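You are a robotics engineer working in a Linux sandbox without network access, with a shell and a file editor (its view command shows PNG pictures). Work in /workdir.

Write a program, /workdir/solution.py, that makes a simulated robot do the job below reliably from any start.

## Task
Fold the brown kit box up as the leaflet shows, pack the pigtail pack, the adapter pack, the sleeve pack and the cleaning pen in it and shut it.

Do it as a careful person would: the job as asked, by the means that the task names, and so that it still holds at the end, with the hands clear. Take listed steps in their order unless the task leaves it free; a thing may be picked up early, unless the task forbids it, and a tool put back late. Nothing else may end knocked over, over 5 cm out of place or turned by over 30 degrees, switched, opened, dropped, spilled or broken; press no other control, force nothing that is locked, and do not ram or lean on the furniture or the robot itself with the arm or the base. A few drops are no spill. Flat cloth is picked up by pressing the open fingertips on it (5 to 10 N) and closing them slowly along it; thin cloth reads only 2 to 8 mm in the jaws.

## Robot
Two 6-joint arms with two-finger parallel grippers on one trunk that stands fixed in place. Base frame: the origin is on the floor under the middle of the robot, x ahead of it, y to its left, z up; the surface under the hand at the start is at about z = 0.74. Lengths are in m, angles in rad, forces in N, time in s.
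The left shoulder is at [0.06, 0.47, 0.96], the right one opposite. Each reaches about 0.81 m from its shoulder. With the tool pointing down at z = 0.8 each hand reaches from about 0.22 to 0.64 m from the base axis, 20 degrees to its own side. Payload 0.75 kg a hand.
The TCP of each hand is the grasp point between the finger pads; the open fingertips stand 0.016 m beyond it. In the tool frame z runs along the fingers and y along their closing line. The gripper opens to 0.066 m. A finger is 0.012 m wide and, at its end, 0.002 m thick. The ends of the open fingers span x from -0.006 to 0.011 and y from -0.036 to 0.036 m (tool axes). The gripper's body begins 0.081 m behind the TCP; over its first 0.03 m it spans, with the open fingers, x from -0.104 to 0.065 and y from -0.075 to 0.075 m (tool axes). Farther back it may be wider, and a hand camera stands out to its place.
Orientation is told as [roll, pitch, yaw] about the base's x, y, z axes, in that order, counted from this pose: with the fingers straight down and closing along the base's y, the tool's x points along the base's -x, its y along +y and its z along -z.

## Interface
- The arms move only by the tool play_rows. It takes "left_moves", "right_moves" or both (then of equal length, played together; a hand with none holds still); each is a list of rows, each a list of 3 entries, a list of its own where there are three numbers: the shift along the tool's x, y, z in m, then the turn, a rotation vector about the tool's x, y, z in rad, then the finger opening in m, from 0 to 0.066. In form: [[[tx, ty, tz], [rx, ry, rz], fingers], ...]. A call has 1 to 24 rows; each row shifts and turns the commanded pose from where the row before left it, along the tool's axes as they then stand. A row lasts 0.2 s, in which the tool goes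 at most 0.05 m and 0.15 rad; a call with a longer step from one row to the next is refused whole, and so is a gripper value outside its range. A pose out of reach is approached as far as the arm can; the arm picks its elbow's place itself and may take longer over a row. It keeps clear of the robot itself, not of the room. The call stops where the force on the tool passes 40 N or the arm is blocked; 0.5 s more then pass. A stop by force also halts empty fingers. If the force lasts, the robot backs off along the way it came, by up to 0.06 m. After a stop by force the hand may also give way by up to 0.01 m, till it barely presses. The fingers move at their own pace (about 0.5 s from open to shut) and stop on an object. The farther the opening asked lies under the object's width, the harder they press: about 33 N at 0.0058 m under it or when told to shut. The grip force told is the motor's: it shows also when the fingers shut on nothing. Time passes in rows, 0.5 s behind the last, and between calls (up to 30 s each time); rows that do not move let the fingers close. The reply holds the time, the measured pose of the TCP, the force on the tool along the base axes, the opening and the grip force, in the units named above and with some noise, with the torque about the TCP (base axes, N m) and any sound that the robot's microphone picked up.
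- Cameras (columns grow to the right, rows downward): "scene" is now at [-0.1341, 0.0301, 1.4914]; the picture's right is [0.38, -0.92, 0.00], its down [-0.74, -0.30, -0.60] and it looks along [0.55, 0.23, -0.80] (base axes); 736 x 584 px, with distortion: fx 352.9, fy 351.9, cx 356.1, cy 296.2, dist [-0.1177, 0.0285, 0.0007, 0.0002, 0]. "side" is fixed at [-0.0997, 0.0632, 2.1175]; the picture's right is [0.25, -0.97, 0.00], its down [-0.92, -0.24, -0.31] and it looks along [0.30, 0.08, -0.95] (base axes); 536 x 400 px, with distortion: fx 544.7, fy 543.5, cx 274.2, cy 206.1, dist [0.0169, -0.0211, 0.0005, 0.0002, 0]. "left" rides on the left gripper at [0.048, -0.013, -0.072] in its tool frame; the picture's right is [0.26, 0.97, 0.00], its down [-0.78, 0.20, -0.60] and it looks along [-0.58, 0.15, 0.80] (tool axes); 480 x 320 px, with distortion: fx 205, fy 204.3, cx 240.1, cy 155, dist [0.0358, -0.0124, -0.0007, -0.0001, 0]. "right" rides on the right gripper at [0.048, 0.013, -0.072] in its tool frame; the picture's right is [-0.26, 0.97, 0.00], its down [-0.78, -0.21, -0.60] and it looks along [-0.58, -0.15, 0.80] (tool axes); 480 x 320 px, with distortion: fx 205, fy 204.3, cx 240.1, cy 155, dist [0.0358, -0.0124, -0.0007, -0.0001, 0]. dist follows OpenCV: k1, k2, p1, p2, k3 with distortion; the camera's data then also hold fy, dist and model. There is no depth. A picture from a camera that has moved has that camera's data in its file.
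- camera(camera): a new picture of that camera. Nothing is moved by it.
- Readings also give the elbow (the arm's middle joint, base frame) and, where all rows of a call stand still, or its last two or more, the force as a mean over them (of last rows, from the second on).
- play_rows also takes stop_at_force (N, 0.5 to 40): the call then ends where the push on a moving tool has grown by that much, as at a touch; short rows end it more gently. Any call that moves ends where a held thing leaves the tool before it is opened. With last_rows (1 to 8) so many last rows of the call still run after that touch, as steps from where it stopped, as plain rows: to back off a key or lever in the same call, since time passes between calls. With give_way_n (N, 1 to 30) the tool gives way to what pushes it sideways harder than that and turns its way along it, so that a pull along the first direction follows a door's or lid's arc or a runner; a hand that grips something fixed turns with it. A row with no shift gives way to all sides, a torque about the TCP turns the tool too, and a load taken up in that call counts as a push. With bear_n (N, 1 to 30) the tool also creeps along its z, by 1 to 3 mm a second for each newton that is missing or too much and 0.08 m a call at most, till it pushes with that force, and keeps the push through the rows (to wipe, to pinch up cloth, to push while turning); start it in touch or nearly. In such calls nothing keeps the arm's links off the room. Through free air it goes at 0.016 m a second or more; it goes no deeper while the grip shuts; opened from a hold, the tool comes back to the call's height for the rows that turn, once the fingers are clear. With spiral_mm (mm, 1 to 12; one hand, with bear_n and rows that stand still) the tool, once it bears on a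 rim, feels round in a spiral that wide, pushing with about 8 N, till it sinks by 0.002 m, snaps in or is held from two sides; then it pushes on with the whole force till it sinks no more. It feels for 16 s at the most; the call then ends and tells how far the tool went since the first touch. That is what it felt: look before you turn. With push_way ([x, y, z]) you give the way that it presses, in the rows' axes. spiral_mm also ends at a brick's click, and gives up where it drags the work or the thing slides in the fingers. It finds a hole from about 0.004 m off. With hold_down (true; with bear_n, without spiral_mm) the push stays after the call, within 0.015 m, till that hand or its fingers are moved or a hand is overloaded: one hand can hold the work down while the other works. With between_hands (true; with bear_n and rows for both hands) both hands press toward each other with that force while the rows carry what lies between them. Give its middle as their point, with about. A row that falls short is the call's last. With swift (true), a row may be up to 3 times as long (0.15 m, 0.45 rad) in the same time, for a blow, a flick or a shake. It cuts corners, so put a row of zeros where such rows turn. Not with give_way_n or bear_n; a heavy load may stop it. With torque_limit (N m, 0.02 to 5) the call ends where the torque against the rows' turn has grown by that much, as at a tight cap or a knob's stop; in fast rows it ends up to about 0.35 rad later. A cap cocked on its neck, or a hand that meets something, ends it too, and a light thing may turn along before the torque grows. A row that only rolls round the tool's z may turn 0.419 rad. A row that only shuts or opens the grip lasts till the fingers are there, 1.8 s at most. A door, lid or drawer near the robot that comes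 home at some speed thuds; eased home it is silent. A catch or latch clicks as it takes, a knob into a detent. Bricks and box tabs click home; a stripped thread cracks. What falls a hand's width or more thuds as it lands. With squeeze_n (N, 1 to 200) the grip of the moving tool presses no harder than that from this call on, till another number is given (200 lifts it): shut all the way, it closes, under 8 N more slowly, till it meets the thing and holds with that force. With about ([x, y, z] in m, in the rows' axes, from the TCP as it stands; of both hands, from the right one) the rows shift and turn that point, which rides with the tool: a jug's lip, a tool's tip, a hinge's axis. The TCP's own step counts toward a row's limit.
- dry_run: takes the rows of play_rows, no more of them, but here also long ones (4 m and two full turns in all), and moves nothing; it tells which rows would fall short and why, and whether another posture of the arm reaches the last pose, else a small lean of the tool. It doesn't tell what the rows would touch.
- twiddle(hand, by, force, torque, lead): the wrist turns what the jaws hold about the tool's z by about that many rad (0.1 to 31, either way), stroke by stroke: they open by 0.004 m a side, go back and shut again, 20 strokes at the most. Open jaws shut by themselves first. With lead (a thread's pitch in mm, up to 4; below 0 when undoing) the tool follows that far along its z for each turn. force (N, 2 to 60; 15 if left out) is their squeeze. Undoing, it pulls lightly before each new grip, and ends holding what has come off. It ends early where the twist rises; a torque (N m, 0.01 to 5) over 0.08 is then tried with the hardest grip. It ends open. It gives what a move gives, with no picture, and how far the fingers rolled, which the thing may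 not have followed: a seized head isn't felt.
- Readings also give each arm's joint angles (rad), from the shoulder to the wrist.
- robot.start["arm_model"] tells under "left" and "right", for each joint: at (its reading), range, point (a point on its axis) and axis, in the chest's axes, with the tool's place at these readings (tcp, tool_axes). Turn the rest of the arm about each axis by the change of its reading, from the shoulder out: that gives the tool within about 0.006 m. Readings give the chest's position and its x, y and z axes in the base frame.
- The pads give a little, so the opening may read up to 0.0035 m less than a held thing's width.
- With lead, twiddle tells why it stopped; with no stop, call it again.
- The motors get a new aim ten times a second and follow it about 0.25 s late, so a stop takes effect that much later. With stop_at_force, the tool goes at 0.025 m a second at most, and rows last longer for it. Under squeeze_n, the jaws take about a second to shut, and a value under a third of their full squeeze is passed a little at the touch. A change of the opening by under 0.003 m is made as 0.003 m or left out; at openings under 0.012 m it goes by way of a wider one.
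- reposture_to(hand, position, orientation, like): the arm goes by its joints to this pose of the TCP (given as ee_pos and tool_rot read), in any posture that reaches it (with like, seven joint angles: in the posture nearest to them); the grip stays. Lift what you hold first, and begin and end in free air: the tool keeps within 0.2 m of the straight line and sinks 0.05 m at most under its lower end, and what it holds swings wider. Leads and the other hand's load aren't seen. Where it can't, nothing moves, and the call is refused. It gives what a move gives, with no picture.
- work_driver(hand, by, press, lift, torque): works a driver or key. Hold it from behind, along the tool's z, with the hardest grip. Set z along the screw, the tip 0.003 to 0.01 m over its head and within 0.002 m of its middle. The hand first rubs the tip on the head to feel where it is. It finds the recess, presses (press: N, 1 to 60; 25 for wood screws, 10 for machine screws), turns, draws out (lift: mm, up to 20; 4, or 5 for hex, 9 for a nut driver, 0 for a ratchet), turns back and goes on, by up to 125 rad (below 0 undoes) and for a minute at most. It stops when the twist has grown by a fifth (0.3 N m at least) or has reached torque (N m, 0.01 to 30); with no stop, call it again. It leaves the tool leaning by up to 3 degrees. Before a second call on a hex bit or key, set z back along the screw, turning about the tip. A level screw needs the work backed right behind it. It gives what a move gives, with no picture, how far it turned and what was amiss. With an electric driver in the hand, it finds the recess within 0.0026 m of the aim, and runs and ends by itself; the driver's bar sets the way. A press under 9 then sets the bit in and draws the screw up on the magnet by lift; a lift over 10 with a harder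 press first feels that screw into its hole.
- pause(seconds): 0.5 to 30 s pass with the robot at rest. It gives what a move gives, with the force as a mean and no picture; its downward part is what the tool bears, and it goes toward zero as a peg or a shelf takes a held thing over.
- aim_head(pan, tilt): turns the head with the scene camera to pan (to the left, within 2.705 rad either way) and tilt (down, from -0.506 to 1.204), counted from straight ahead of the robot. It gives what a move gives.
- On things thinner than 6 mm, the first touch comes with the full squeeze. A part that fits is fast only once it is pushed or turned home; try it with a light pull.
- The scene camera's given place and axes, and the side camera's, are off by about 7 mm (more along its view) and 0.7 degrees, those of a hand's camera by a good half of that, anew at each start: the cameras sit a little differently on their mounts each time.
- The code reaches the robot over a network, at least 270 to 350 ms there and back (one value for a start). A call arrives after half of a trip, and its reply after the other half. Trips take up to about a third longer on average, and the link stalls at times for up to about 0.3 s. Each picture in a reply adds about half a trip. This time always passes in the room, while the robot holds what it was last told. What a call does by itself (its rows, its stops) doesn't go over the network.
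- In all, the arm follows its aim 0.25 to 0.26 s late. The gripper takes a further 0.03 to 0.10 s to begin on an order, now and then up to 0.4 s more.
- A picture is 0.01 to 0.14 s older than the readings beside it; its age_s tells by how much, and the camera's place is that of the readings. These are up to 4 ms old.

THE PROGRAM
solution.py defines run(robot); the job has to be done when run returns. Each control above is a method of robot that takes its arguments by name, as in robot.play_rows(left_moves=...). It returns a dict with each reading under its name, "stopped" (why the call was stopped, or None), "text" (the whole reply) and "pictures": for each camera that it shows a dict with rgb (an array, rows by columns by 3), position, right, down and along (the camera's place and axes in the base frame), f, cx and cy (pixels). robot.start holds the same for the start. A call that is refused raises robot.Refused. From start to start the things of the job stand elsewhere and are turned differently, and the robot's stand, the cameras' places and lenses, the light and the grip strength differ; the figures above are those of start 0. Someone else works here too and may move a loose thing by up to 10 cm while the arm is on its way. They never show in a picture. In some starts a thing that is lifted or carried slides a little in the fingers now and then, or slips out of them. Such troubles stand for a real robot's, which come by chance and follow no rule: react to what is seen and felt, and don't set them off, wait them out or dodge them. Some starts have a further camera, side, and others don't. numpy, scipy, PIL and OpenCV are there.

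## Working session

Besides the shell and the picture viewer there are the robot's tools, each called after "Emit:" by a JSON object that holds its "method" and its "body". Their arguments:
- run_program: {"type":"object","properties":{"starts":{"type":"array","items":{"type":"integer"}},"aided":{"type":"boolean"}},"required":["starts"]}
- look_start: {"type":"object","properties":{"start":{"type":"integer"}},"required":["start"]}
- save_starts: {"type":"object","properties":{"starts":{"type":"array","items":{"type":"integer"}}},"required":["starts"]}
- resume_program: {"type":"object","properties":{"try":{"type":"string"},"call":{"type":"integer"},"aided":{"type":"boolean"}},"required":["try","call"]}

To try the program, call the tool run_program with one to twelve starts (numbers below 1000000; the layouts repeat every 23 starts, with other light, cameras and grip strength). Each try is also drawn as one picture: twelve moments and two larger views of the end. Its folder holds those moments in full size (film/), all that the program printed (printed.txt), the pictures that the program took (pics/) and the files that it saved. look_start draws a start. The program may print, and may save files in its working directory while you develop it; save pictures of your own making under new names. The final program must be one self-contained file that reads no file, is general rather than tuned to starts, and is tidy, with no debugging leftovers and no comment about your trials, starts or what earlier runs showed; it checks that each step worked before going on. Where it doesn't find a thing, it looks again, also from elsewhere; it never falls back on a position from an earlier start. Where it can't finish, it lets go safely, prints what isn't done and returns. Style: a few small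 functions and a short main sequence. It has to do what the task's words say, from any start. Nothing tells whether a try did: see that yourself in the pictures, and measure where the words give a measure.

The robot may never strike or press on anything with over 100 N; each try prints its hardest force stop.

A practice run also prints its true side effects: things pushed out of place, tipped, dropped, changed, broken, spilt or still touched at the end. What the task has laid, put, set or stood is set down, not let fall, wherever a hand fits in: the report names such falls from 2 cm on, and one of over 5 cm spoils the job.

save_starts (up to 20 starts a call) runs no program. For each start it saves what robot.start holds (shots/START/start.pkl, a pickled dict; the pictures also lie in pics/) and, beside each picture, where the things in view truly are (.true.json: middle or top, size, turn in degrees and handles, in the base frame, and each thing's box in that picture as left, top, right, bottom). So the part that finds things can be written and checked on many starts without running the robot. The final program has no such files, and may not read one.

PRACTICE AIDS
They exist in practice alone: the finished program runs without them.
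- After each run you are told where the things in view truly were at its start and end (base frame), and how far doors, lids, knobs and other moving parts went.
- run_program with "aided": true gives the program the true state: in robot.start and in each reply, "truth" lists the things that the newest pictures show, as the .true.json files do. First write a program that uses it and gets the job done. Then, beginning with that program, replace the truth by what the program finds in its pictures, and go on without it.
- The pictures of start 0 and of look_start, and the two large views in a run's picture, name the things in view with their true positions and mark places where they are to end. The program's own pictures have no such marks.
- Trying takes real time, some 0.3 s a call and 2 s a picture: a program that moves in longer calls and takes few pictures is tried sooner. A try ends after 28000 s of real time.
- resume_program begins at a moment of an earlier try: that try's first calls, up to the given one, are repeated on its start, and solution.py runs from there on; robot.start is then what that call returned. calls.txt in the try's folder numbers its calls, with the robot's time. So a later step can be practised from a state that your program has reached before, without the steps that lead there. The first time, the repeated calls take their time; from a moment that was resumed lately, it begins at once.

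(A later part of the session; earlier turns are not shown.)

```bash
cd /workdir && cat src/30_view.py src/40_blank.py src/45_box.py src/50_survey.py
```

```text
# ---------------------------------------------------------------- pictures

def camera_pose(picture):
    axes = np.transpose([picture["right"], picture["down"], picture["along"]])
    return frame(turn(turn_of(axes)), picture["position"])


def sample(image, pixels, outside=0.0):
    return map_coordinates(image, [pixels[..., 1], pixels[..., 0]], order=1, cval=outside)


class View:
    """A picture, its camera's pose, how brown each pixel is and where the black robot hides the view."""

    def __init__(self, picture, pose, arm=None):
        self.rgb, self.pose, self.arm = picture["rgb"], pose, arm
        self.q = arm.q if arm else None
        self.focus = np.array([picture["f"], picture["fy"]])
        self.centre = np.array([picture["cx"], picture["cy"]])
        self.dist = np.array(picture["dist"], float)
        self.colour = cv2.GaussianBlur(self.rgb.astype(np.float32), (0, 0), 0.7)
        red, _, blue = self.colour.transpose(2, 0, 1)
        self.brown = (red - blue) / (red + blue + 12)
        self.red = np.ascontiguousarray(red)
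        light = self.colour.max(2)
        dark = ((light < 0.4 * np.percentile(light, 85)) & (self.brown < 0.2) | (light < 22)).astype(np.uint8)
        dark = cv2.morphologyEx(dark, cv2.MORPH_OPEN, np.ones((5, 5), np.uint8))
        self.hidden = cv2.dilate(dark, np.ones((5, 5), np.uint8)).astype(np.float32)

    def project(self, points, pose=None):
        pose = self.pose if pose is None else pose
        local = (points - pose[:3, 3]) @ pose[:3, :3]
        flat = local[..., :2] / np.maximum(local[..., 2:], 1e-3)
        r2 = np.minimum((flat ** 2).sum(-1, keepdims=True), 3)
        tangential = 2 * flat * (flat @ self.dist[[3, 2]])[..., None] + r2 * self.dist[[3, 2]]
        return (flat * (1 + self.dist[0] * r2 + self.dist[1] * r2 ** 2) + tangential) * self.focus + self.centre


def peak(response, offsets, least):
    """For each row of responses: whether it has a clear peak, and at which offset."""
    k = np.clip(response.argmax(1), 1, len(offsets) - 2)
    before, top, after = (response[np.arange(len(k)), k + i] for i in (-1, 0, 1))
    finer = np.clip((before - after) / np.minimum(2 * (before - 2 * top + after), -1e-6), -1, 1)
    clear = (top > least) & (np.minimum(before, after) > 0) & (top >= np.maximum(before, after))
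    return clear, offsets[k] + finer * (offsets[1] - offsets[0])


# ---------------------------------------------------------------- the flat blank

# Half of the blank's outline in mm: x across the box, y from the front wall to the lid, from the floor's middle.
OUTLINE = np.array([(0, -201.5), (34, -201.5), (34, -204.3), (68, -204.3), (68, -201.5), (87, -201.5), (89, -147),
                    (133, -147), (143, -127), (143, -88), (144.7, -88), (144.7, 88), (143, 88), (143, 127),
                    (133, 147), (93, 147), (88.5, 150), (98, 154), (108, 162), (118, 175), (130.5, 200),
                    (130.5, 295), (88, 308), (84, 316), (72, 362.5), (0, 362.5)]) / 1000
OUTLINE = np.vstack([OUTLINE, OUTLINE[-2:0:-1] * (-1, 1)])
FINGER_CORNERS = np.array([(0.006, -0.0335, TIP), (0.006, 0.0335, TIP)])


def along_outline(corners, gap=0.004):
    """Points on a polygon's sides, and the sides' outward normals."""
    points, normals = [], []
    for a, b in zip(corners, np.roll(corners, -1, 0)):
        way = unit(b - a)
        for s in np.arange(0.003, np.linalg.norm(b - a) - 0.0025, gap):
            points.append((*(a + s * way), 0))
            normals.append((way[1], -way[0], 0))
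    return np.array(points), np.array(normals)


RIM, RIM_OUT = along_outline(OUTLINE)
CUTS = np.array([(s * 0.093, t * y, CARD, 1, 0, 0) for s in (1, -1) for t in (1, -1) for y in np.arange(0.094, 0.142, 0.004)]
                + [(s * x, -0.0846, CARD, 0, 1, 0) for s in (1, -1) for x in np.arange(0.036, 0.066, 0.0025)])


def cross_lines(view, pose, points, normals):
    """Where edge points show, the unit normals of the edges there, and the pixels in a mm across them."""
    pixels = view.project(points, pose)
    way = unit(view.project(points + np.cross(Z, normals) / 1000, pose) - pixels)
    across = way[:, ::-1] * (1, -1)
    scale = ((view.project(points + normals / 1000, pose) - pixels) * across).sum(1)
    return pixels, across * np.sign(scale)[:, None], np.abs(scale)


def match_rim(view, pose, reach):
    """Points of the blank's rim, where they truly show, and their normals; pose is the camera's over the blank."""
    points = RIM + Z * 0.0025
    pixels, across, _ = cross_lines(view, pose, points, RIM_OUT)
    offsets = np.arange(-reach, reach + 0.1, 0.5)
    line, side = pixels[:, None] + offsets[:, None] * across[:, None], 1.5 * across[:, None]
    step = sample(view.brown, line - side) - sample(view.brown, line + side)
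    step[sample(view.hidden, line - side, 1) + sample(view.hidden, line + side, 1) > 0] = 0
    clear, offset = peak(step, offsets, 0.06)
    return np.c_[points, pixels + offset[:, None] * across, across][clear]


def match_cuts(view, pose, reach):
    """The same for the slits and slots, which show as dark lines."""
    pixels, across, scale = cross_lines(view, pose, CUTS[:, :3], CUTS[:, 3:])
    offsets = np.arange(-reach, reach + 0.1, 0.5)
    line = pixels[:, None] + offsets[:, None] * across[:, None]
    near, far = ((width[:, None] * across)[:, None] for width in (1.2 * scale, 2 * scale + 2))
    middle = sum(sample(view.red, line + k * near) for k in (-1, 0, 1)) / 3
    dip = 1 - middle / (np.minimum(sample(view.red, line - far), sample(view.red, line + far)) + 1)
    dip[sample(view.hidden, line - far, 1) + sample(view.hidden, line + far, 1) > 0] = 0
    clear, offset = peak(dip, offsets, 0.1)
    return np.c_[CUTS[:, :3], pixels + offset[:, None] * across, across][clear]


def misses(view, pose, matches):
    return ((view.project(matches[:, :3], pose) - matches[:, 3:5]) * matches[:, 5:]).sum(1)


def rim_score(view, pose):
    inner, outer = (view.project(RIM[::3] + k * RIM_OUT[::3], pose) for k in (-0.007, 0.007))
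    seen = sample(view.hidden, inner, 1) + sample(view.hidden, outer, 1) == 0
    return (np.clip(sample(view.brown, inner) - sample(view.brown, outer), -0.15, 0.15) * seen).sum()


def fit_camera(view, pose, reaches):
    """The camera's pose over the flat blank, how well each part of it is known, and the number of points that fit."""
    first = pose
    for reach in reaches:
        matches = np.vstack([match_rim(view, pose, reach), match_cuts(view, pose, reach)])
        done = between(first, pose)
        fit = least_squares(lambda x: np.r_[misses(view, pose @ nudge(x), matches), 20 * (x + done)], np.zeros(6),
                            loss="soft_l1" if reach > 5 else "cauchy", f_scale=max(reach / 6, 0.5))
        pose = pose @ nudge(fit.x)
    return pose, fit.jac.T @ fit.jac, int((np.abs(fit.fun[:-6]) < 1).sum())


def finger_corners(views):
    """The pixels of the open fingertips' corners: the fingers are what is dark in all of a hand's pictures."""
    light = np.max([view.rgb.mean(2) for view in views], 0).astype(np.float32)
    light = cv2.resize(light, None, fx=4, fy=4, interpolation=cv2.INTER_CUBIC)
    found = []
    for corner in FINGER_CORNERS:
        origin = (4 * views[0].project(corner, views[0].arm.mount)).astype(int) - 130
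        window = light[origin[1]:origin[1] + 260, origin[0]:origin[0] + 260]
        low, high = np.percentile(window, [2, 60])
        dark = cv2.morphologyEx((window < 0.6 * low + 0.4 * high).astype(np.uint8), cv2.MORPH_OPEN, np.ones((3, 3)))
        pixels = (np.argwhere(dark)[:, ::-1] + origin + 0.5) / 4 - 0.5
        found.append(pixels[np.argmax(pixels @ (-0.6 * np.sign(corner[1]), -0.8))])
    return np.array(found)


def calibrate(rig, head, views):
    """Fit the joints' offsets, the cameras' mounts and the blank's place to pictures of the blank. Tells whether they fit."""
    tips = {arm: finger_corners([v for v in views if v.arm is arm]) for arm in rig.arms}
    first = {arm: next(v for v in views if v.arm is arm) for arm in rig.arms}
    spread = np.r_[[1] * 3, [0.012] * 3, 0.005, 0.005, 0.01, np.tile(np.r_[[0.05] * 6, [0.006] * 3, 0.002, 0.002, 0.005], 2)]

    def unpack(x):
        parts = {arm: (p[:6], arm.mount @ nudge(p[6:])) for arm, p in zip(rig.arms, x[9:].reshape(2, 12))}
        return rig.box @ frame(turn(Z * x[2]), (x[0], x[1], 0)), nudge(x[3:9]), parts

    def cameras(x):
        box, head_error, parts = unpack(x)
        poses = [head.pose @ head_error] + [v.arm.chain(v.q + parts[v.arm][0])[0] @ parts[v.arm][1] for v in views]
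        return [np.linalg.solve(box, pose) for pose in poses]

    def residuals(x):
        parts = unpack(x)[2]
        return np.concatenate([weight @ between(pose, camera) for (pose, weight), camera in zip(fits, cameras(x))]
                              + [2 * (first[a].project(FINGER_CORNERS, parts[a][1]) - tips[a]).ravel() for a in rig.arms]
                              + [x / spread])

    x = np.zeros(len(spread))
    turns = [nudge(np.radians([a, b, c, 0, 0, 0])) for a in np.arange(-9, 9.1, 1.5) for b in np.arange(-9, 9.1, 1.5) for c in range(-8, 9, 4)]
    for attempt in range(3):
        fits, counts = [], []
        for view, pose in zip([head] + views, cameras(x)):
            if attempt == 0 and view.arm:
                pose = max((pose @ t for t in turns), key=lambda p: rim_score(view, p))
            pose, information, count = fit_camera(view, pose, (12, 8, 5, 3, 2) if attempt < 2 else (5, 3, 2))
            play = np.repeat([0.005, 0.0015] if view.arm else [0.0005, 0.0005], 3)
            fits.append((pose, np.linalg.inv(np.linalg.cholesky(np.linalg.inv(information) + np.diag(play ** 2)))))
            counts.append(count)
        fit = least_squares(residuals, x, x_scale=np.minimum(spread, 0.02), loss="cauchy" if attempt else "soft_l1", f_scale=2.5, max_nfev=25)
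        x = fit.x
        debug("calibration", counts, "rms", np.sqrt(np.mean(fit.fun ** 2)).round(2), np.abs(fit.fun).max().round(1))
    debug(x[3:9].round(4), x[9:].reshape(2, 12).round(4))
    if min(np.median([n for n, v in zip(counts[1:], views) if v.arm is arm]) for arm in rig.arms) < 80:
        return False
    rig.box, rig.head_error, parts = unpack(x)
    for arm, (offset, mount) in parts.items():
        arm.offset, arm.mount = offset, mount
    return True


# ---------------------------------------------------------------- the box as it is folded

ENDS = {"near": -1, "far": 1}


def both(half):
    return half + [(-x, y) for x, y in half[::-1]]


def flat_panels():
    """Each panel's parent, a point of its hinge, the bearing in which it lies from there and its corners, in mm."""
    panels = {
        "floor": (None, (0, 0), 0, both([(91.5, -91.5), (91.5, 91.5)])),
        "front wall": ("floor", (0, -91.5), -90, both([(91.5, -144.5), (91.5, -91.5)])),
        "wall top": ("front wall", (0, -144.5), -90, both([(87, -151.4), (88, -144.5)])),
        "inner wall": ("wall top", (0, -151.4), -90, both([(87, -201.5), (87, -151.4)])),
        "back wall": ("floor", (0, 91.6), 90, both([(91.5, 91.5), (91.5, 144.5)])),
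        "lid": ("back wall", (0, 144.5), 90, both([(87.3, 144.5), (87.3, 318.3)])),
        "flap": ("lid", (0, 318.3), 90, both([(84, 318.3), (72, 362.5)]))}
    ear = np.array([(94.5, 88), (143, 88), (143, 127), (133, 147), (94.5, 147)])
    wing = np.array([(87.3, 150), (98, 154), (108, 162), (118, 175), (130.5, 200), (130.5, 295), (87.3, 308)])
    for name, s in ENDS.items():
        corners = np.array([(91.5, -88), (144.7, -88), (144.7, 88), (91.5, 88)])
        panels[name + " side"] = ("floor", (91.5 * s, 0), 90 - 90 * s, corners * (s, 1))
        panels[name + " front ear"] = (name + " side", (118 * s, -88.2), -90, ear * (s, -1))
        panels[name + " back ear"] = (name + " side", (118 * s, 88.2), 90, ear * (s, 1))
        panels[name + " wing"] = ("lid", (87.3 * s, 245), 90 - 90 * s, wing * (s, 1))
    return panels


def slab(corners):
    """A panel's corners on both faces, and pairs of points along its rims, each a small step apart."""
    rim = [(a + s * unit(b - a), a + (s + 1) * unit(b - a)) for a, b in zip(np.array(corners), np.roll(corners, -1, 0))
           for s in np.arange(3, np.linalg.norm(b - a) - 2.5, 4)]
    return [np.vstack([np.insert(np.array(points, float), 2, z, axis=-1) for z in (0, 3)]) / 1000 for points in (corners, rim)]


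PANELS = flat_panels()
SLABS = {name: slab(panel[3]) for name, panel in PANELS.items()}


def panel_poses(box, folds):
    """Where each panel is, given the folds' angles in degrees."""
    poses = {}
    for name, (parent, point, bearing, _) in PANELS.items():
        poses[name] = poses.get(parent, box) @ hinge(heading(bearing - 90), np.r_[point, 1.5] / 1000, np.radians(folds.get(name, 0)))
    return poses


def draw_box(view, box, folds):
    """The pixels that the box covers."""
    mask, poses = np.zeros(view.brown.shape, np.uint8), panel_poses(box, folds)
    for name, (corners, _) in SLABS.items():
        cv2.fillConvexPoly(mask, cv2.convexHull((16 * view.project(place(poses[name], corners))).astype(np.int32)), 1, shift=4)
    return mask.astype(np.float32)


def match_outline(view, box, folds, reach):
    """For each panel, the points of it on the box's outline, where they truly show, and the outline's normals there."""
    mask, poses, offsets, matches = draw_box(view, box, folds), panel_poses(box, folds), np.arange(-reach, reach + 0.1, 0.5), {}
    for name, (corners, rim) in SLABS.items():
        pixels, ahead = view.project(place(poses[name], rim)).transpose(1, 0, 2)
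        across = unit(ahead - pixels)[:, ::-1] * (1, -1)
        hull = view.project(place(poses[name], corners))
        across *= np.sign(((pixels - hull.mean(0)) * across).sum(1, keepdims=True))
        outermost = ((hull - pixels[:, None]) * across[:, None]).sum(2).max(1) < 0.1
        free = outermost & (sample(mask, pixels + 2.5 * across, 1) + sample(mask, pixels + 5 * across, 1) == 0)
        line, side = pixels[:, None] + offsets[:, None] * across[:, None], 1.5 * across[:, None]
        step = sample(view.brown, line - side) - sample(view.brown, line + side)
        step[sample(view.hidden, line - side, 1) + sample(view.hidden, line + side, 1) > 0] = 0
        clear, offset = peak(step, offsets, 0.06)
        matches[name] = np.c_[rim[:, 0], pixels + offset[:, None] * across, across][free & clear]
    return matches


def fit_box(views, box, folds, loose, reaches=(10, 6, 3, 2)):
    """Fit the box's place and the loose folds to its outline; also tells how many points of the outline fit."""
    def unpack(x):
        return box @ frame(turn(Z * x[2]), (x[0], x[1], 0)), {**folds, **{n: folds.get(n, 0) + a for n, a in zip(loose, x[3:])}}

    def residuals(x):
        poses = panel_poses(*unpack(x))
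        return np.concatenate([misses(view, np.linalg.solve(poses[name], view.pose), found)
                               for view, match in zip(views, matches) for name, found in match.items() if len(found)] + [x / spread])

    spread, limit = np.r_[0.02, 0.02, 0.1, [10] * len(loose)], np.r_[1, 1, 1, [16] * len(loose)]
    x = np.zeros(len(spread))
    for reach in reaches:
        matches = [match_outline(view, *unpack(x), reach) for view in views]
        fit = least_squares(residuals, x, bounds=(-limit, limit), x_scale=spread, loss="soft_l1" if reach > 5 else "cauchy", f_scale=max(reach / 6, 0.5))
        x = fit.x
    return *unpack(x), int((np.abs(fit.fun[:-len(x)]) < 1).sum())


def table_grid(cell):
    """Points on the table, x down the rows and y along the columns."""
    x, y = np.meshgrid(np.arange(-0.1, 0.8, cell), np.arange(-0.6, 0.8, cell), indexing="ij")
    return np.stack([x, y, np.full_like(x, TABLE)], -1)


def card_map(view):
    """From 0.5 where a pixel is as brown as card to -0.5 where it is like the table, and 0 where it is hidden."""
    pixels = view.project(table_grid(0.01))
    table = np.median(sample(view.brown, pixels)[sample(view.hidden, pixels, 1) == 0])
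    return (np.clip((view.brown - table) / 0.12, 0, 1) - 0.5) * (1 - view.hidden)


def search_box(view, box, folds, turns):
    """Search the whole table for a brown patch of the shape that the box has near a pose, turned by one of some angles."""
    cell, size, eye = 0.004, 105, view.pose[:3, 3]
    grid = table_grid(cell)
    brown, found = sample(card_map(view), view.project(grid)).astype(np.float32), []
    for angle in np.radians(turns):
        turned, shape = box @ frame(turn(Z * angle)), np.zeros((2 * size + 1,) * 2, np.float32)
        for name, pose in panel_poses(turned, folds).items():
            corners = place(pose, SLABS[name][0]) - eye
            cells = (eye + corners * (TABLE - eye[2]) / corners[:, 2:] - box[:3, 3]) / cell + size
            cv2.fillConvexPoly(shape, cv2.convexHull(cells[:, 1::-1].round().astype(np.int32)), 1)
        score = cv2.filter2D(brown, -1, 2 * shape - cv2.dilate(shape, np.ones((9, 9))), borderType=cv2.BORDER_CONSTANT)
        found.append((score.max(), frame(turned[:3, :3], grid[np.unravel_index(score.argmax(), score.shape)])))
    return max(found, key=lambda guess: guess[0])[1]


def locate(rig, *guesses, turns=range(-24, 25, 3)):
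    """Look where the box is and, from guesses at them, how some folds stand. Tells how far it is from where it was thought to be."""
    view, before, fits = rig.look(), rig.box, []
    for guess in guesses or [{}]:
        folds = {**rig.folds, **guess}
        fits += [fit_box([view], start, folds, list(guess)) for start in (before, search_box(view, before, folds, turns))]
    brown = card_map(view)
    box, folds, count = max(fits, key=lambda fit: fit[2] + (brown * draw_box(view, *fit[:2])).sum() / 2)
    debug("located", box[:2, 3].round(3), np.degrees(yaw_of(box)).round(1), {n: round(folds[n]) for g in guesses for n in g}, [(fit[2], int((brown * draw_box(view, *fit[:2])).sum() / 2)) for fit in fits[::2]], truth_box(rig))
    require(count >= 40, "the box is not in sight")
    rig.box, rig.folds = box, folds
    return np.linalg.norm(box[:3, 3] - before[:3, 3])


# ---------------------------------------------------------------- survey

def parked(arm):
    side = 1 if arm.name == "left" else -1
    return frame(tool(-30 * side), (0.26, 0.36 * side, 1.08))


def park(rig):
    for arm in rig.arms:
        arm.grip = OPEN
    rig.move({arm: [parked(arm)] for arm in rig.arms})


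def survey_poses(arm, box):
    """Tool poses from which a hand sees much of the blank."""
    x = np.clip(box[0, 3], 0.33, 0.38)
    if arm.name == "left":
        y = np.clip(box[1, 3], 0.1, 0.22)
        spots = [(-0.06, 0.1, 0.93, 0, 10, 180), (-0.07, -0.04, 0.87, 0, 0, 0), (0, 0.04, 0.85, -80, 0, 0),
                 (0.01, -0.02, 0.85, -100, 15, 180), (0, -0.03, 0.88, 20, 25, -90), (0.02, -0.06, 0.86, 75, 20, -60)]
    else:
        y = np.clip(box[1, 3], 0.0, 0.14)
        spots = [(-0.06, -0.12, 0.93, 20, 10, 120), (-0.07, -0.09, 0.87, 0, 15, 70), (0, -0.2, 0.86, 80, 5, 90),
                 (0, -0.14, 0.83, 100, 25, 70), (0.01, -0.1, 0.87, 40, 25, 110), (0.01, -0.08, 0.86, -60, 30, 65)]
    return [frame(tool(*spot[3:]), (x + spot[0], y + spot[1], spot[2])) for spot in spots]


def find_blank(rig):
    """Look for the blank and the leaflet, if need be with the head turned elsewhere."""
    for pan, tilt in ((0.1, 0.95), (0.35, 0.85), (-0.15, 1.05)):
        rig.note(rig.robot.aim_head(pan=pan, tilt=tilt))
        with suppress(Failed):
            locate(rig, turns=range(-70, 71, 2))
            view = rig.look()
            rig.leaflet = find_leaflet(view)
            return view
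    raise Failed("the blank or the leaflet was not found")


def survey(rig):
    """Find the blank and calibrate both arms on it; it has to lie still meanwhile."""
    park(rig)
    for _ in range(3):
        head, views = find_blank(rig), []
        for arm in rig.arms:
            for pose in survey_poses(arm, rig.box):
                rig.go(arm, pose, wait=1)
                views.append(rig.look(arm))
            rig.go(arm, frame(tool(), parked(arm)[:3, 3] * (1, 0.7, 0.95)), parked(arm))
        keep("survey", (head, views, rig.box, rig.arms))
        if locate(rig) < 0.003 and calibrate(rig, head, views):
            return find_blank(rig)
    raise Failed("the arms could not be calibrated")
```

```bash
cd /workdir && cat src/55_items.py src/58_room.py src/59_moves.py
```

```text
# ---------------------------------------------------------------- the leaflet

# The middles of its drawings in mm, to the right of the board's middle and up from its foot.
DRAWINGS = np.array([(-152, 219), (-53, 226), (47, 225), (149, 224), (-151, 144), (-51, 136), (45, 135), (145, 136),
                     (-153, 51), (-27, 50), (124, 43)])


def on_board(points):
    """Points of the slanting board in the frame of its foot, whose x runs backward."""
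    return np.asarray(points) @ np.array([(0, -1, 0), (0.5, 0, 0.866)]) / 1000


def find_leaflet(view):
    """The pose of the leaflet's foot, from the pattern of its drawings."""
    pattern = on_board(DRAWINGS[:, None] + [(0, 0), (-50, 0), (50, 0), (0, 43), (0, -41)])
    brown = cv2.GaussianBlur(view.brown, (0, 0), 1.5)
    best, score = np.array([0.5, 0.3, 0]), 0
    for shift, turning, count in ((0.015, 0.06, 22), (0.004, 0.015, 5)):
        steps = np.arange(-count, count + 1)
        spots, yaws = best[:2] + shift * np.stack(np.meshgrid(steps, steps), -1).reshape(-1, 2), best[2] + turning * steps
        for yaw in yaws:
            pixels = view.project(place(on_table(0, 0, yaw), pattern) + np.insert(spots, 2, 0, 1)[:, None, None])
            found = sample(brown, pixels)
            rise = np.clip((found[..., :1] - found[..., 1:]) / 0.1, -1, 1)
            scores = ((rise.min(2) + rise.mean(2)) * (sample(view.hidden, pixels[:, :, 0], 1) == 0)).sum(1) / 2
            if scores.max() > score:
                best, score = np.r_[spots[scores.argmax()], yaw], scores.max()
    debug("leaflet", best.round(3), round(score, 1))
    if score < 4:
        raise Failed("the leaflet is not in sight")
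    return on_table(*best)


def clutter(rig, view):
    """The pixels that the box and the leaflet cover."""
    mask = draw_box(view, rig.box, rig.folds)
    corners = [(x, y, z) for y in (-0.21, 0.21) for x, z in ((0, 0), (0.15, 0), (0.15, 0.26))]
    cv2.fillConvexPoly(mask, cv2.convexHull(np.clip(view.project(place(rig.leaflet, corners)), -9999, 9999).astype(np.int32)), 1)
    return cv2.dilate(mask, np.ones((5, 5)))


# ---------------------------------------------------------------- the things to pack

# Length, width and height in mm; of the pen, its blue body.
ITEMS = {"cleaning pen": (62, 18, 18), "adapter pack": (60, 42, 22), "pigtail pack": (75, 48, 20), "sleeve pack": (70, 34, 18)}
CELL = 0.002


class Plan:
    """A picture redrawn as from above at the height of the packs' tops, its colours counted from the table's."""

    def __init__(self, view, masked):
        self.grid, self.eye = table_grid(CELL) + 0.02 * Z, view.pose[:3, 3]
        pixels = view.project(self.grid)
        colour = np.dstack([sample(view.colour[..., k], pixels) for k in range(3)])
        seen = sample(masked, pixels, 1) == 0
        bare = colour[seen & (colour.min(2) > 45) & (np.linalg.norm(self.grid[..., :2] - (0.4, -0.1), axis=2) < 0.25)]
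        table = np.median(bare, 0) if len(bare) else np.full(3, 128.0)
        grey = np.ptp(np.log((colour + 12) / (table + 12)), axis=2) < 0.2
        robot = (grey & (colour.sum(2) < 0.55 * table.sum()) | (colour.max(2) < 25)).astype(np.uint8)
        seen &= cv2.dilate(cv2.morphologyEx(robot, cv2.MORPH_OPEN, np.ones((9, 9))), np.ones((3, 3))) == 0
        table = cv2.medianBlur(np.where((seen & grey)[..., None], colour, table).astype(np.uint8), 61)
        self.shade = np.log((colour + 12) / (table + 12.0)).transpose(2, 0, 1)
        red, green, blue = self.shade
        tints = (blue - np.maximum(red + 0.1, green), green - np.maximum(red, blue),
                 np.minimum(green - blue - 1.2 * (red - green), 3 * (red - green) + 0.1), np.minimum(self.shade.min(0), 0.2 - np.ptp(self.shade, axis=0)))
        self.tint = {name: np.clip(tint / 0.1 - 0.5, 0, 1) * seen for name, tint in zip(ITEMS, tints)}
        self.thing = np.max([*self.tint.values(), np.clip(self.shade.max(0) / 0.1 - 0.5, 0, 1) * seen], 0)
        self.bare, self.seen = (np.abs(self.shade).max(0) < 0.12) * seen, seen * 1.0

    def at(self, image, points):
        return sample(image, (points - self.grid[0, 0, :2])[..., ::-1] / CELL)

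    def block(self, name, poses):
        """For an item at each x, y and yaw: points round its top, the same round its outline, and the normals there."""
        length, width, height = np.divide(ITEMS[name], 1000)
        rim, out = along_outline(np.array([(-1, -1), (1, -1), (1, 1), (-1, 1)]) * (length / 2, width / 2), 0.007)
        axes = np.stack([np.cos(poses[:, 2:]), np.sin(poses[:, 2:])], -1)
        rim, out = (v[:, :1] * axes + v[:, 1:2] * axes[..., ::-1] * (-1, 1) for v in (rim, out))
        top, sink = poses[:, None, :2] + rim, (self.eye[:2] - poses[:, None, :2]) * height / (self.eye[2] - TABLE)
        return top, top + sink * ((sink * out).sum(2, keepdims=True) > 0), out

    def contrast(self, points, out):
        inner, outer = points - 0.0025 * out, points + 0.0025 * out
        step = np.max([np.abs(self.at(shade, inner) - self.at(shade, outer)) for shade in self.shade], 0)
        return np.where(self.at(self.seen, inner) * self.at(self.seen, outer) > 0.9, np.tanh(step / 0.3), 0.3).mean(1)

    def fit(self, name, point):
        """How well the item fits near a point, and its x, y and yaw there."""
        best = np.r_[point, 0]
        for shift, turning, count in ((0.004, np.pi / 15, 5), (0.0015, 0.06, 2), (0.0006, 0.02, 2)):
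            shifts, turns = shift * np.arange(-count, count + 1), turning * np.arange(-1.5 * count, 1.5 * count + 1)
            poses = best + np.stack(np.meshgrid(shifts, shifts, turns), -1).reshape(-1, 3)
            top, outline, out = self.block(name, poses)
            filled = self.at(self.thing + (1 - self.seen) / 2, np.hstack([top - 0.003 * out, top - 0.009 * out])).mean(1)
            around = self.at(self.bare + (1 - self.seen) / 2 - self.thing, outline + 0.008 * out).mean(1)
            scores = (self.contrast(top, out) + self.contrast(outline, out)) * (0.5 + filled) * (2 + around) / 9
            k = scores.argmax()
            best = poses[k]
        hue = self.at(self.tint[name], np.vstack([top[k] - 0.003 * out[k], top[k] - 0.009 * out[k], outline[k] - 0.003 * out[k]])).mean()
        return scores[k] * np.tanh(hue / (0.3 if name == "sleeve pack" else 0.06)), best

    def find(self, names):
        """For each of the named items, how well it fits at best, and its x, y and yaw there."""
        found, free = {}, np.linalg.norm(self.grid[..., :2] - (0.42, -0.1), axis=2) < 0.36
        for name in names:
            lure = self.thing * np.tanh(cv2.GaussianBlur(self.tint[name], (0, 0), 10) / 0.03)
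            heat = (cv2.GaussianBlur(lure, (0, 0), 7) - cv2.GaussianBlur(lure, (0, 0), 20)) * free
            peaks = np.argwhere((heat == cv2.dilate(heat, np.ones((15, 15)))) & (heat > 0.04))
            fits = sorted((self.fit(name, self.grid[x, y, :2]) for x, y in sorted(peaks, key=lambda cell: -heat[tuple(cell)])[:6]), key=lambda fit: -fit[0])
            fits = [fit for fit in fits if all(score < 0.3 or np.linalg.norm(fit[1][:2] - pose[:2]) > 0.025 for score, pose in found.values())]
            debug('  ', name[:3], [(round(float(f[0]), 2), f[1].round(3)) for f in fits[:2]])
            found[name] = score, pose = fits[0] if fits else (0, np.zeros(3))
            if score > 0.3:
                free &= np.linalg.norm(self.grid[..., :2] - pose[:2], axis=2) > 0.035
        return found


# ---------------------------------------------------------------- room to work in

def off_leaflet(rig, points):
    """How far points are in front of the leaflet or beside it."""
    behind, aside, up = np.moveaxis(place(np.linalg.inv(rig.leaflet), points), -1, 0)
    return np.maximum(0.577 * up - behind, np.abs(aside) - 0.21)


def room(rig, arm, poses, grip=OPEN):
    """For tool poses, how far the arm is from the end of its reach and the hand from the robot's platform and the leaflet."""
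    points = hand_points(poses, grip)
    sunk = 0 if grip else 0.06  # shut fingers are there to press, and for that the command lies lower
    platform = (points[..., ::2] - PLATFORM - (0, sunk)).max(-1)
    reach = 0.594 - np.linalg.norm(poses[..., :3, 3] - 0.2 * poses[..., :3, 2] - arm.points[1], axis=-1)
    return np.minimum(reach, np.minimum(platform, off_leaflet(rig, points) - 0.005).min(-1))


def reaching(rig, arm, points, *wanted):
    """A wanted attitude, or else the most upright one, in which the shut fingertips reach some points from above; or None."""
    for rotation in (*wanted, *(tool(spin, lean, spin) for lean in (0, 15, -15, 25, -30, 35, 45) for spin in (0, 25, -25, 50, -50))):
        poses = np.array([tip_at(point + up * Z, rotation) for point in points for up in (0, 0.08)])
        if room(rig, arm, poses, 0).min() > 0 and all(arm.posture(pose) is not None for pose in poses):
            return rotation
    return None


def off_item(name, pose, points):
    """How far points are from an item, seen from above."""
    length, width, _ = ITEMS[name]
    local = np.abs(place(np.linalg.inv(on_table(*pose)), points)[..., :2])
    return (local - (length / 2000 + 0.02 * (name == "cleaning pen"), width / 2000)).max(-1)


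def off_items(rig, points, but=None):
    return np.min([np.ones(points.shape[:-1])] + [off_item(name, pose, points) for name, pose in rig.items.items() if name != but], 0)


def station(rig, x, y, *hands):
    """The pose for the box nearest to x, y in which it is clear of the leaflet and each hand has room at its pose on the box."""
    shifts = np.array(list(product(np.arange(-0.08, 0.081, 0.005), np.arange(-0.2, 0.061, 0.01), [0])))
    card = np.vstack([place(pose, SLABS[name][0][:len(PANELS[name][3])]) for name, pose in panel_poses(np.eye(4), rig.folds).items()])
    best = (np.inf, None)
    for yaw in np.radians(np.arange(-20, 51, 5)):
        poses = np.tile(on_table(x, y, yaw), (len(shifts), 1, 1))
        poses[:, :3, 3] += shifts
        margin = np.min([off_leaflet(rig, card @ poses[0, :3, :3].T + poses[:, None, :3, 3]).min(1) - 0.003]
                        + [room(rig, arm, poses @ pose, grip) for arm, pose, grip in hands], 0)
        cost = np.linalg.norm(shifts, axis=1) + 0.15 * (abs(yaw) + abs(yaw - yaw_of(rig.box)) / 2) - 10 * np.minimum(margin, 0)
        best = min(best, (cost.min(), poses[cost.argmin()], margin[cost.argmin()]), key=lambda found: found[0])
    debug("station", x, y, best[1][:2, 3], np.degrees(yaw_of(best[1])).round(), round(best[2], 3))
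    return best[1]


# ---------------------------------------------------------------- moves about the box (lengths in mm, angles in degrees)

def spot(base, point, rotation, side=0.0):
    """The tool pose with the fingertips, or a point aside of them, at a point of a frame."""
    return base @ tip_at(np.divide(point, 1000), rotation, side / 1000)


def pushing(pose, base, force, grip=None):
    return Mark(pose, base[:3, :3] @ force, grip)


def raised(pose, height):
    """The pose straight above, with the fingertips at least so high over the table."""
    return frame(pose[:3, :3], pose[:3, 3] + Z * max(0, TABLE + height / 1000 - place(pose, Z * TIP)[2]))


def work(rig, arm, marks, step, **options):
    """Take one hand through marks, by so many mm a row."""
    if not rig.move({arm: marks}, step / 1000, **options):
        raise Failed(f"the {arm.name} hand was stopped: {rig.reply['stopped']}")


def set_grip(rig, arm, opening, squeeze=200):
    arm.grip = min(opening / 1000, OPEN)
    rig.move({arm: [Mark(arm.goal, arm.push)]}, wait=2 if squeeze == 200 else 4, squeeze_n=squeeze)


def let_go(rig, arm):
    """Ease off what a hand presses on."""
    if arm.push.any():
        work(rig, arm, [arm.goal, frame(position=0.01 * Z) @ arm.goal], 5)


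def hop(rig, arm, pose, grip, height=85):
    """Go up, over and down to a pose."""
    let_go(rig, arm)
    rig.go(arm, raised(arm.goal, height))
    rig.go(arm, raised(pose, height), grip=grip)
    work(rig, arm, [pose], 16)


def backed(pose, distance):
    return pose @ frame(position=-distance * Z)


def release(rig, arm, grip):
    """Open the fingers and draw them back."""
    set_grip(rig, arm, 1000 * grip)
    let_go(rig, arm)
    rig.go(arm, backed(arm.goal, 0.025), raised(backed(arm.goal, 0.025), 90), step=0.02)


def aside(rig, arm):
    """Take a hand out of the way."""
    let_go(rig, arm)
    if np.linalg.norm(between(arm.goal, parked(arm))) > 0.05:
        rig.go(arm, raised(arm.goal, 110), parked(arm))


def withdraw(rig):
    """Let go and take both hands away, last the one that holds the box down."""
    for arm in sorted(rig.arms, key=lambda arm: -arm.push[2]):
        with suppress(Failed, rig.robot.Refused):
            if arm.goal[2, 3] < TABLE + 0.12:
                release(rig, arm, arm.width + 0.02 * (arm.width > 0.001))
        with suppress(Failed, rig.robot.Refused):
            aside(rig, arm)


def other(rig, arm):
    return rig.left if arm is rig.right else rig.right


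class Hold(NamedTuple):
    """Where and how a hand presses the box on the table with shut fingertips."""
    hand: str
    point: tuple
    rotation: np.ndarray
    force: float = 20

    def on(self, rig):
        return getattr(rig, self.hand), spot(np.eye(4), self.point, self.rotation), 0

    def pose(self, rig, box):
        """The tool's pose for a pose of the box, in another attitude where the hand has no room."""
        tip = place(box, np.divide(self.point, 1000))
        rotation = reaching(rig, getattr(rig, self.hand), [tip], box[:3, :3] @ self.rotation)
        if rotation is None:
            raise Failed(f"the {self.hand} hand does not reach the box")
        return tip_at(tip, rotation)


def press(rig, arm, pose, force):
    """Press down at a pose; the second half of the force is set by what the first half reads."""
    work(rig, arm, [Mark(pose, arm.push), Mark(pose, -force / 2 * Z)], 4, wait=1)
    more = np.clip(force + 4 - arm.force[2], -4, force / 2 + 2)
    work(rig, arm, [Mark(pose, arm.push - more * Z)], 4)
    debug('   pressed', arm.name, force, round(more, 1), arm.force)


def hold(rig, how):
    """Press on the box, after a last look from just above whether it is still there."""
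    arm = getattr(rig, how.hand)
    for _ in range(3):
        hop(rig, arm, frame(position=0.014 * Z) @ how.pose(rig, rig.box), 0, max(85, how.point[2] + 50))
        if locate(rig) < 0.015:
            return press(rig, arm, spot(rig.box, how.point, rig.box[:3, :3].T @ arm.goal[:3, :3]), how.force)
    raise Failed("the box does not stay in its place")


def brace(rig, arm, base, force=7):
    """Let a hand that presses on the card lean against a push that will come toward a crease."""
    work(rig, arm, [Mark(arm.goal, arm.push[2] * Z + force * base[:3, 0])], 4)


def slide(rig, holds, target):
    """Draw the box to a pose with the hands that press on it, each led by the table's friction."""
    way, paths = between(rig.box, target), {}
    parts = np.linspace(0, 1, 2 + int((np.linalg.norm(way[3:]) + 0.25 * abs(way[2])) / 0.008))
    for how in holds:
        arm = getattr(rig, how.hand)
        tips = np.array([place(rig.box @ nudge(way * part) @ np.linalg.solve(rig.box, arm.goal), Z * TIP) for part in parts])
        turning = between(arm.goal, how.pose(rig, target))[:3]
        poses = [tip_at(tip, arm.goal[:3, :3] @ turn(turning * part)) for tip, part in zip(tips, parts)]
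        leads = 0.3 * unit(np.gradient(tips, axis=0))
        paths[arm] = [Mark(pose, how.force * lead + arm.push[2] * Z) for pose, lead in zip(poses, leads)] + [Mark(poses[-1], arm.push[2] * Z)]
    rig.move(paths, 0.012)
    rig.box = target


def bring(rig, target, holder, helper=None):
    """Slide the box to a pose and keep hold of it there. It takes a second hand to turn it."""
    arm = getattr(rig, holder.hand)
    for _ in range(4):
        if not arm.push.any() or np.linalg.norm(1000 * place(np.linalg.solve(rig.box, arm.pose), Z * TIP) - holder.point) > 12:
            hold(rig, holder)
        way = between(rig.box, target)
        if helper and abs(way[2]) > np.radians(4):
            hold(rig, helper)
            slide(rig, [holder, helper], target)
            aside(rig, other(rig, arm))
        elif np.linalg.norm(way[3:]) > 0.006:
            slide(rig, [holder], frame(rig.box[:3, :3], target[:3, 3]))
        else:
            return
        locate(rig)
    if np.linalg.norm(between(rig.box, target)[3:]) > 0.02:
        raise Failed("the box could not be slid")
```

```bash
cd /workdir && cat src/60_fold.py src/65_front.py
```

```text
# ---------------------------------------------------------------- folding a panel that lies flat

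def crease_frame(box, name, along=0):
    """The frame on the table under a flat panel's hinge, with x across the panel."""
    _, point, bearing, _ = PANELS[name]
    return box @ frame(turn(Z * np.radians(bearing)), np.r_[point, 0] / 1000) @ frame(position=Y * along / 1000)


def sprung_back(angle):
    """The angle that a crease keeps after it was bent to an angle."""
    return 0.57 * (angle - 11)


def finger(base, attitude, x, z, lean=5, push=(0, 0, 0), grip=56, outer=1):
    """The mark for the outer (or the inner) fingertip at a point of a crease's frame, leant from an attitude toward the hinge."""
    rotation = turn(Y * np.radians(lean)) @ attitude
    return pushing(spot(base, (x, 0, z), rotation, outer * grip / 2 * np.sign(rotation[0, 1])), base, push, grip / 1000)


def stroke(rig, arm, base, attitude, lean, width, angle, force, push):
    """Bear on a panel's edge with one finger and carry it up without a halt. Tells whether the finger still feels it."""
    mark, outside = partial(finger, base, attitude, lean=lean), arm.goal
    seat = [mark(width, -0.5, push=(-part * force, 0, -3)) for part in (0, 1)]
    work(rig, arm, [Mark(frame(position=-0.0125 * Z) @ outside, -3 * Z), *seat], 4, wait=1)
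    shift = np.clip(1000 * (place(arm.pose, Z * TIP) - place(arm.goal, Z * TIP)) @ base[:3, 0] + 1.5, -10, 0)
    snap(rig, 'seated gf %.1f shift %.1f' % (arm.grip_force, shift), arm, base, ())
    arc = np.linspace(0, angle, angle // 4)[1:]
    work(rig, arm, [mark(width * cos(a) + shift, width * sin(a), push=(-np.interp(a, (22, 36), (force, push)), 0, 0)) for a in arc], 8)
    kept = arm.grip_force > 0.6
    snap(rig, 'lifted gf %.1f' % arm.grip_force, arm, base, ())
    work(rig, arm, [mark(width * cos(angle) + shift, width * sin(angle)), frame(position=Z * (width * sin(angle) - 12) / 1000) @ outside, outside], 10)
    return kept


def lift(rig, arm, name, width, attitude, along=0, angle=44, lean=5, clear=9, push=6):
    """Lift a panel's edge so that its crease sets a little; the other hand holds the box down."""
    brace(rig, other(rig, arm), crease_frame(rig.box, name))
    for force in (9.2, 11, 12, 12, 14, 14):
        locate(rig)
        base = crease_frame(rig.box, name, along)
        hop(rig, arm, finger(base, attitude, width + clear, 12, lean).pose, 0.056)
        if stroke(rig, arm, base, attitude, lean, width, angle, force, push):
            return snap(rig, 'set', arm, base)
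    raise Failed(f"the {name} could not be lifted")


def push_over(rig, arm, base, width, attitude, angle, leans):
    """Get a finger under a lifted panel and push it round its hinge. Tells whether the finger felt it beyond upright."""
    mark = partial(finger, base, attitude)

    def under(a, force=3):
        radius = width - min(0.3 * a, 11)
        x, z = radius * cos(a) + 1.5 * sin(a), 1.5 + radius * sin(a) - 1.5 * cos(a)
        push = -force * sin(a) - np.interp(a, (30, 60), (6, 0)) * (force > 0), 0, force * cos(a) * (a > 10)
        return mark(x, max(z, 3), np.interp(a, (0, angle), leans), push)

    arc = [under(a) for a in np.linspace(0, angle, angle // 8)]
    work(rig, arm, [mark(width + 10, 3, leans[0]), mark(width, 2, leans[0], (0, 0, -2))] + arc[:14], 8, wait=1)
    felt = arm.grip_force > 0.35
    snap(rig, 'upright gf %.1f' % arm.grip_force, arm, base, ())
    if felt and arc[14:]:
        work(rig, arm, arc[14:] + [under(angle, 9)] * (angle > 160), 8, wait=1)
    snap(rig, 'folded gf %.1f' % arm.grip_force, arm, base)
    start = angle if felt else 110
    work(rig, arm, [under(a, 0) for a in np.linspace(start, 0.5 * angle, 6)] + [mark(width * cos(0.5 * angle) + 22, width - 8, leans[0])], 12)
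    return felt


def fold(rig, name, width, spin, angle, along=(0, 0), roll=0, leans=(8, 8)):
    """Lift a flat panel with the left hand at one place along its crease, and push it over at another."""
    lift(rig, rig.left, name, width, tool(spin), along[0])
    felt = push_over(rig, rig.left, crease_frame(rig.box, name, along[1]), width, tool(spin, roll, -spin), angle, leans)
    require(felt, f"the {name} slipped off the finger")
    rig.folds[name] = sprung_back(angle)
    aside(rig, rig.left)
    snap(rig, name, rig.left)


# ---------------------------------------------------------------- sides and ears

FRONT_END = Hold("right", (0, -178, 6), tool(-10, 38, 80), 16)
FLOOR_FRONT = Hold("right", (0, -72, 6), tool(-10, 38, 80))
BACK_WALL = Hold("left", (70, 120, 6), tool(0, 20, -90), 14)
LID = Hold("left", (0, 230, 6), tool(0, 25, -90), 14)


def side_station(rig, end):
    s = ENDS[end]
    edge = finger(crease_frame(np.eye(4), end + " side", 20 * s), tool(90 * s), 61, 0).pose
    return station(rig, 0.372 - 0.027 * s, 0.195, (rig.left, edge, 0.056), FLOOR_FRONT.on(rig))


def place_blank(rig):
    bring(rig, side_station(rig, "far"), FRONT_END, BACK_WALL)


def raise_side(rig, end):
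    s = ENDS[end]
    bring(rig, side_station(rig, end), FLOOR_FRONT, LID)
    fold(rig, end + " side", 53.2, 90 * s, 132, (-20 * s, 20 * s))


def fold_ear(rig, arm, sx, sy, angle):
    """Sweep an ear round with one finger, then squeeze it toward its side so that it stays in."""
    def behind(a, upright, gap, grip):
        up, inward = np.array([sx * cos(upright), 0, sin(upright)]), np.array([-sx * sin(upright), 0, cos(upright)])
        way, back = cos(a) * sy * Y + sin(a) * inward, sin(a) * sy * Y - cos(a) * inward
        point = np.array([sx * 91.5, sy * 88.2, 1.5]) + 26 * up + 35 * way + gap * back
        return Mark(spot(rig.box, point, tool(sx * sy * min(a * 2 / 3, 90)), sy * grip / 2), grip=grip / 1000)

    hop(rig, arm, behind(0, 72, 33, 66).pose, OPEN)
    stages = np.array([(0, 72, 16, 66), (90, 72, 9, 62), (135, 78, 4, 40), (150, 86, 3, 26), (168, 90, 2, 13)])
    sweep = [behind(a, *(np.interp(a, stages[:, 0], s) for s in stages.T[1:])) for a in np.linspace(0, angle, angle // 11)]
    rig.move({arm: sweep}, 0.009, wait=1)
    snap(rig, 'ear', arm)
    work(rig, arm, [sweep[-3], raised(sweep[-3].pose, 70)], 8)


def ear_shows(rig, view, name):
    """Whether an ear's top edge draws a line over the floor, as it does once the ear is folded in."""
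    edge = np.array([(143, y, 1.5) for y in range(105, 128, 2)]) * (*np.sign(PANELS[name][1]), 1) / 1000
    light, contrasts = np.log(view.colour.sum(2) + 30), []
    for angle in range(50, 106, 3):
        pixels = view.project(place(panel_poses(rig.box, {**rig.folds, name: angle})[name], edge))
        across = np.arange(-2, 2.1, 0.5)[:, None] * unit(pixels[-1] - pixels[0])[::-1] * (1, -1)
        contrasts.append(np.median(np.ptp(sample(light, pixels[:, None] + across), axis=1)))
    debug('   ear', name, round(max(contrasts), 2))
    return max(contrasts) > 0.35


def fold_ears(rig):
    reach = [(rig.left, spot(np.eye(4), (x, -90, 20), tool()), OPEN) for x in (-131, 131)]
    bring(rig, station(rig, 0.36, 0.195, FRONT_END.on(rig), *reach), FRONT_END, LID)
    ears = {f"{end} {part} ear": angle for part, angle in (("front", 122), ("back", 170)) for end in ENDS}
    for name, angle in ears.items():
        locate(rig)
        fold_ear(rig, rig.left, *np.sign(PANELS[name][1]), angle)
        rig.folds[name] = sprung_back(angle)
    withdraw(rig)
    snap(rig, 'ears', rig.left)
    locate(rig)
    view = rig.look()
    require(all(ear_shows(rig, view, name) for name in ears), "an ear is not folded in")


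# ---------------------------------------------------------------- the front wall

FLOOR = Hold("left", (0, 10, 6), tool(0, 30, -90))
TRAY = {"near side": 90, "far side": 90, "near front ear": 90, "far front ear": 90, "front wall": 90, "wall top": 90, "inner wall": 90}


def lift_inner_wall(rig):
    """Lift the inner wall till it stays ajar; the three panels in a row give way, so it takes a firm push."""
    for push in (7, 10, 12):
        lift(rig, rig.right, "wall top", 57, tool(90), angle=48, push=push)
        rig.go(rig.right, finger(crease_frame(rig.box, "wall top"), tool(90), 80, 25, 52))
        locate(rig, {"wall top": 10}, {"wall top": 35})
        if rig.folds["wall top"] > 7:
            return
    raise Failed("the inner wall does not stay lifted")


def bend_root(rig):
    """Reach under the lifted inner wall and push its root over."""
    right = rig.right
    mark = partial(finger, crease_frame(rig.box, "wall top", -15), tool(90), lean=52)

    def at_root(a, force):
        radius = np.interp(a, (30, 115), (18, 23))
        return mark(radius * cos(a), radius * sin(a), push=(-force * sin(a), 0, force * cos(a)))

    work(rig, right, [mark(66, 4), mark(40, 4), mark(22, 7)], 8)
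    snap(rig, 'under gf %.1f' % right.grip_force, right, mark.args[0])
    work(rig, right, [at_root(a, 9) for a in range(30, 101, 10)], 4, wait=1)
    snap(rig, 'root gf %.1f' % right.grip_force, right, mark.args[0])
    work(rig, right, [at_root(100, 0), mark(15, 22), mark(60, 25)], 8)


def crease_wall_top(rig):
    """Lift the inner wall and push it over close to its root, so that the narrow wall top takes the fold."""
    left, right = rig.arms
    hold(rig, FLOOR)
    lift_inner_wall(rig)
    let_go(rig, left)
    rig.go(left, spot(rig.box, (20, -126, 16), tool(0, 42, -90)))
    press(rig, left, spot(rig.box, (20, -126, 5), tool(0, 42, -90)), 20)
    bend_root(rig)
    aside(rig, right)
    snap(rig, 'creased', left)
    locate(rig, *({"wall top": angle} for angle in (10, 35, 60)))
    require(rig.folds["wall top"] > 45, "the wall top is not creased")


def pin(rig, x=1.5, z=47, grip=13, push=(0, 0, 0)):
    """The mark for the right hand with one finger outside the upright front wall and the other over its top."""
    return finger(crease_frame(rig.box, "front wall", -15), tool(90), x, z, 58, push, grip)


def front_angle(rig):
    """Look how far the front wall stands up."""
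    locate(rig, *({"front wall": angle} for angle in (0, 22, 48)))
    return rig.folds["front wall"]


def raise_front(rig):
    """Push the front wall upright, open the fingers over its top and pin that in their V."""
    right = rig.right

    def mark(x, z, a=0):
        return finger(crease_frame(rig.box, "front wall", -15), tool(90), x, z, 50 + a / 11, (-a / 20, 0, 0), max(0, a - 56))

    if front_angle(rig) < 8:
        lift(rig, right, "front wall", 56, tool(90), -15, lean=30, clear=36)
    hop(rig, right, mark(95, 12).pose, 0, 100)
    require(front_angle(rig) >= 8, "the front wall does not stay lifted")
    arc = [mark(44 * cos(a) + 1.5 * sin(a), 1.5 + 44 * sin(a) - 1.5 * cos(a), a) for a in range(10, 91, 10)]
    work(rig, right, [mark(64, 4)] + arc, 8, wait=1)
    snap(rig, 'raised', right)
    work(rig, right, [pin(rig, 1.5, 46, 22, (-3, 0, 0)), pin(rig, push=(-2, 0, -9))], 5, wait=1)
    snap(rig, 'pinned gf %.1f' % right.grip_force, right)
    require(right.width < 0.02 and right.grip_force > 1.5, "the front wall is not pinned")


def pinch_side(rig, end):
    """Stand a side upright between the fingers, so that its ear drops behind the front wall."""
    left = rig.left
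    hop(rig, left, spot(rig.box, (ENDS[end] * 91.5, 30, 22), tool(90, 15, -90)), OPEN)
    work(rig, left, [Mark(left.goal, grip=0)], 4, wait=3)
    require(0.001 < left.width < 0.006, f"the {end} side is not between the fingers")
    set_grip(rig, left, 30)
    snap(rig, 'side', rig.right)


def roll_in(rig):
    """Roll the inner wall over the ears with one finger."""
    base = crease_frame(rig.box, "front wall", 45)

    def on_inner_wall(b, grip, force=3.5, gap=0):
        r = np.interp(b, (0, 60), (40, 44))
        x, z = -6.9 - r * cos(b) - (1.5 + gap) * sin(b), 54.5 - r * sin(b) + (1.5 + gap) * cos(b)
        return finger(base, tool(90), x, z, np.interp(b, (0, 60), (-30, -22)), (force * sin(b), 0, -force * cos(b) - 1), grip, -1)

    hop(rig, rig.left, on_inner_wall(0, 58, 0, 20).pose, 0.058, 100)
    work(rig, rig.left, [on_inner_wall(b, 58) for b in (0, 15, 30, 45)] + [on_inner_wall(64, 44)], 6)
    snap(rig, '64', rig.left, base)


def squeeze_wall(rig):
    """Squeeze the double wall shut; where its tabs stick on the floor, lifting it a little frees them."""
    left, pose = rig.left, rig.left.pose
    for up in (-2, 4, 8):
        work(rig, left, [Mark(pose, up * Z, 0.01)], 3, wait=3)
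        debug('   squeezed', up, left.width, left.grip_force)
        if left.width < 0.02:
            break
    work(rig, left, [Mark(pose, -3 * Z)], 3)
    require(left.width < 0.02, "the inner wall does not go in")
    work(rig, left, [Mark(left.pose, -4 * Z, left.width)], 3, wait=1)
    rig.box = rig.box @ frame(position=Y * (place(np.linalg.solve(rig.box, left.pose), Z * TIP)[1] + 0.0905))
    snap(rig, 'eased gf %.1f' % left.grip_force, left)


def click_in(rig):
    """Hold the double wall shut with the left hand and press its top with the right, till the tabs click into the floor."""
    right = rig.right
    for force in (20, 24, 24):
        work(rig, right, [pin(rig), pin(rig, 7, 50, 26)], 5)
        squeeze_wall(rig)
        work(rig, right, [pin(rig, grip=20, push=(-3, 0, 0)), pin(rig, push=(-3, 0, -force))], 5, wait=2)
        snap(rig, 'pressed', right)
        if "click" in rig.heard:
            return
    raise Failed("the tabs did not click into the floor")


def lock_front(rig):
    """Raise the front wall, roll the inner wall in and press its tabs into the floor."""
    hold(rig, FLOOR)
    raise_front(rig)
    for end in ENDS:
        pinch_side(rig, end)
    roll_in(rig)
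    click_in(rig)
    withdraw(rig)
    snap(rig, 'rolled', rig.left)
    rig.folds.update(TRAY)
    locate(rig, {"front wall": 90}, {"front wall": 50})
    require(rig.folds["front wall"] > 75, "the front wall does not stay up")
    rig.folds.update(TRAY)
```

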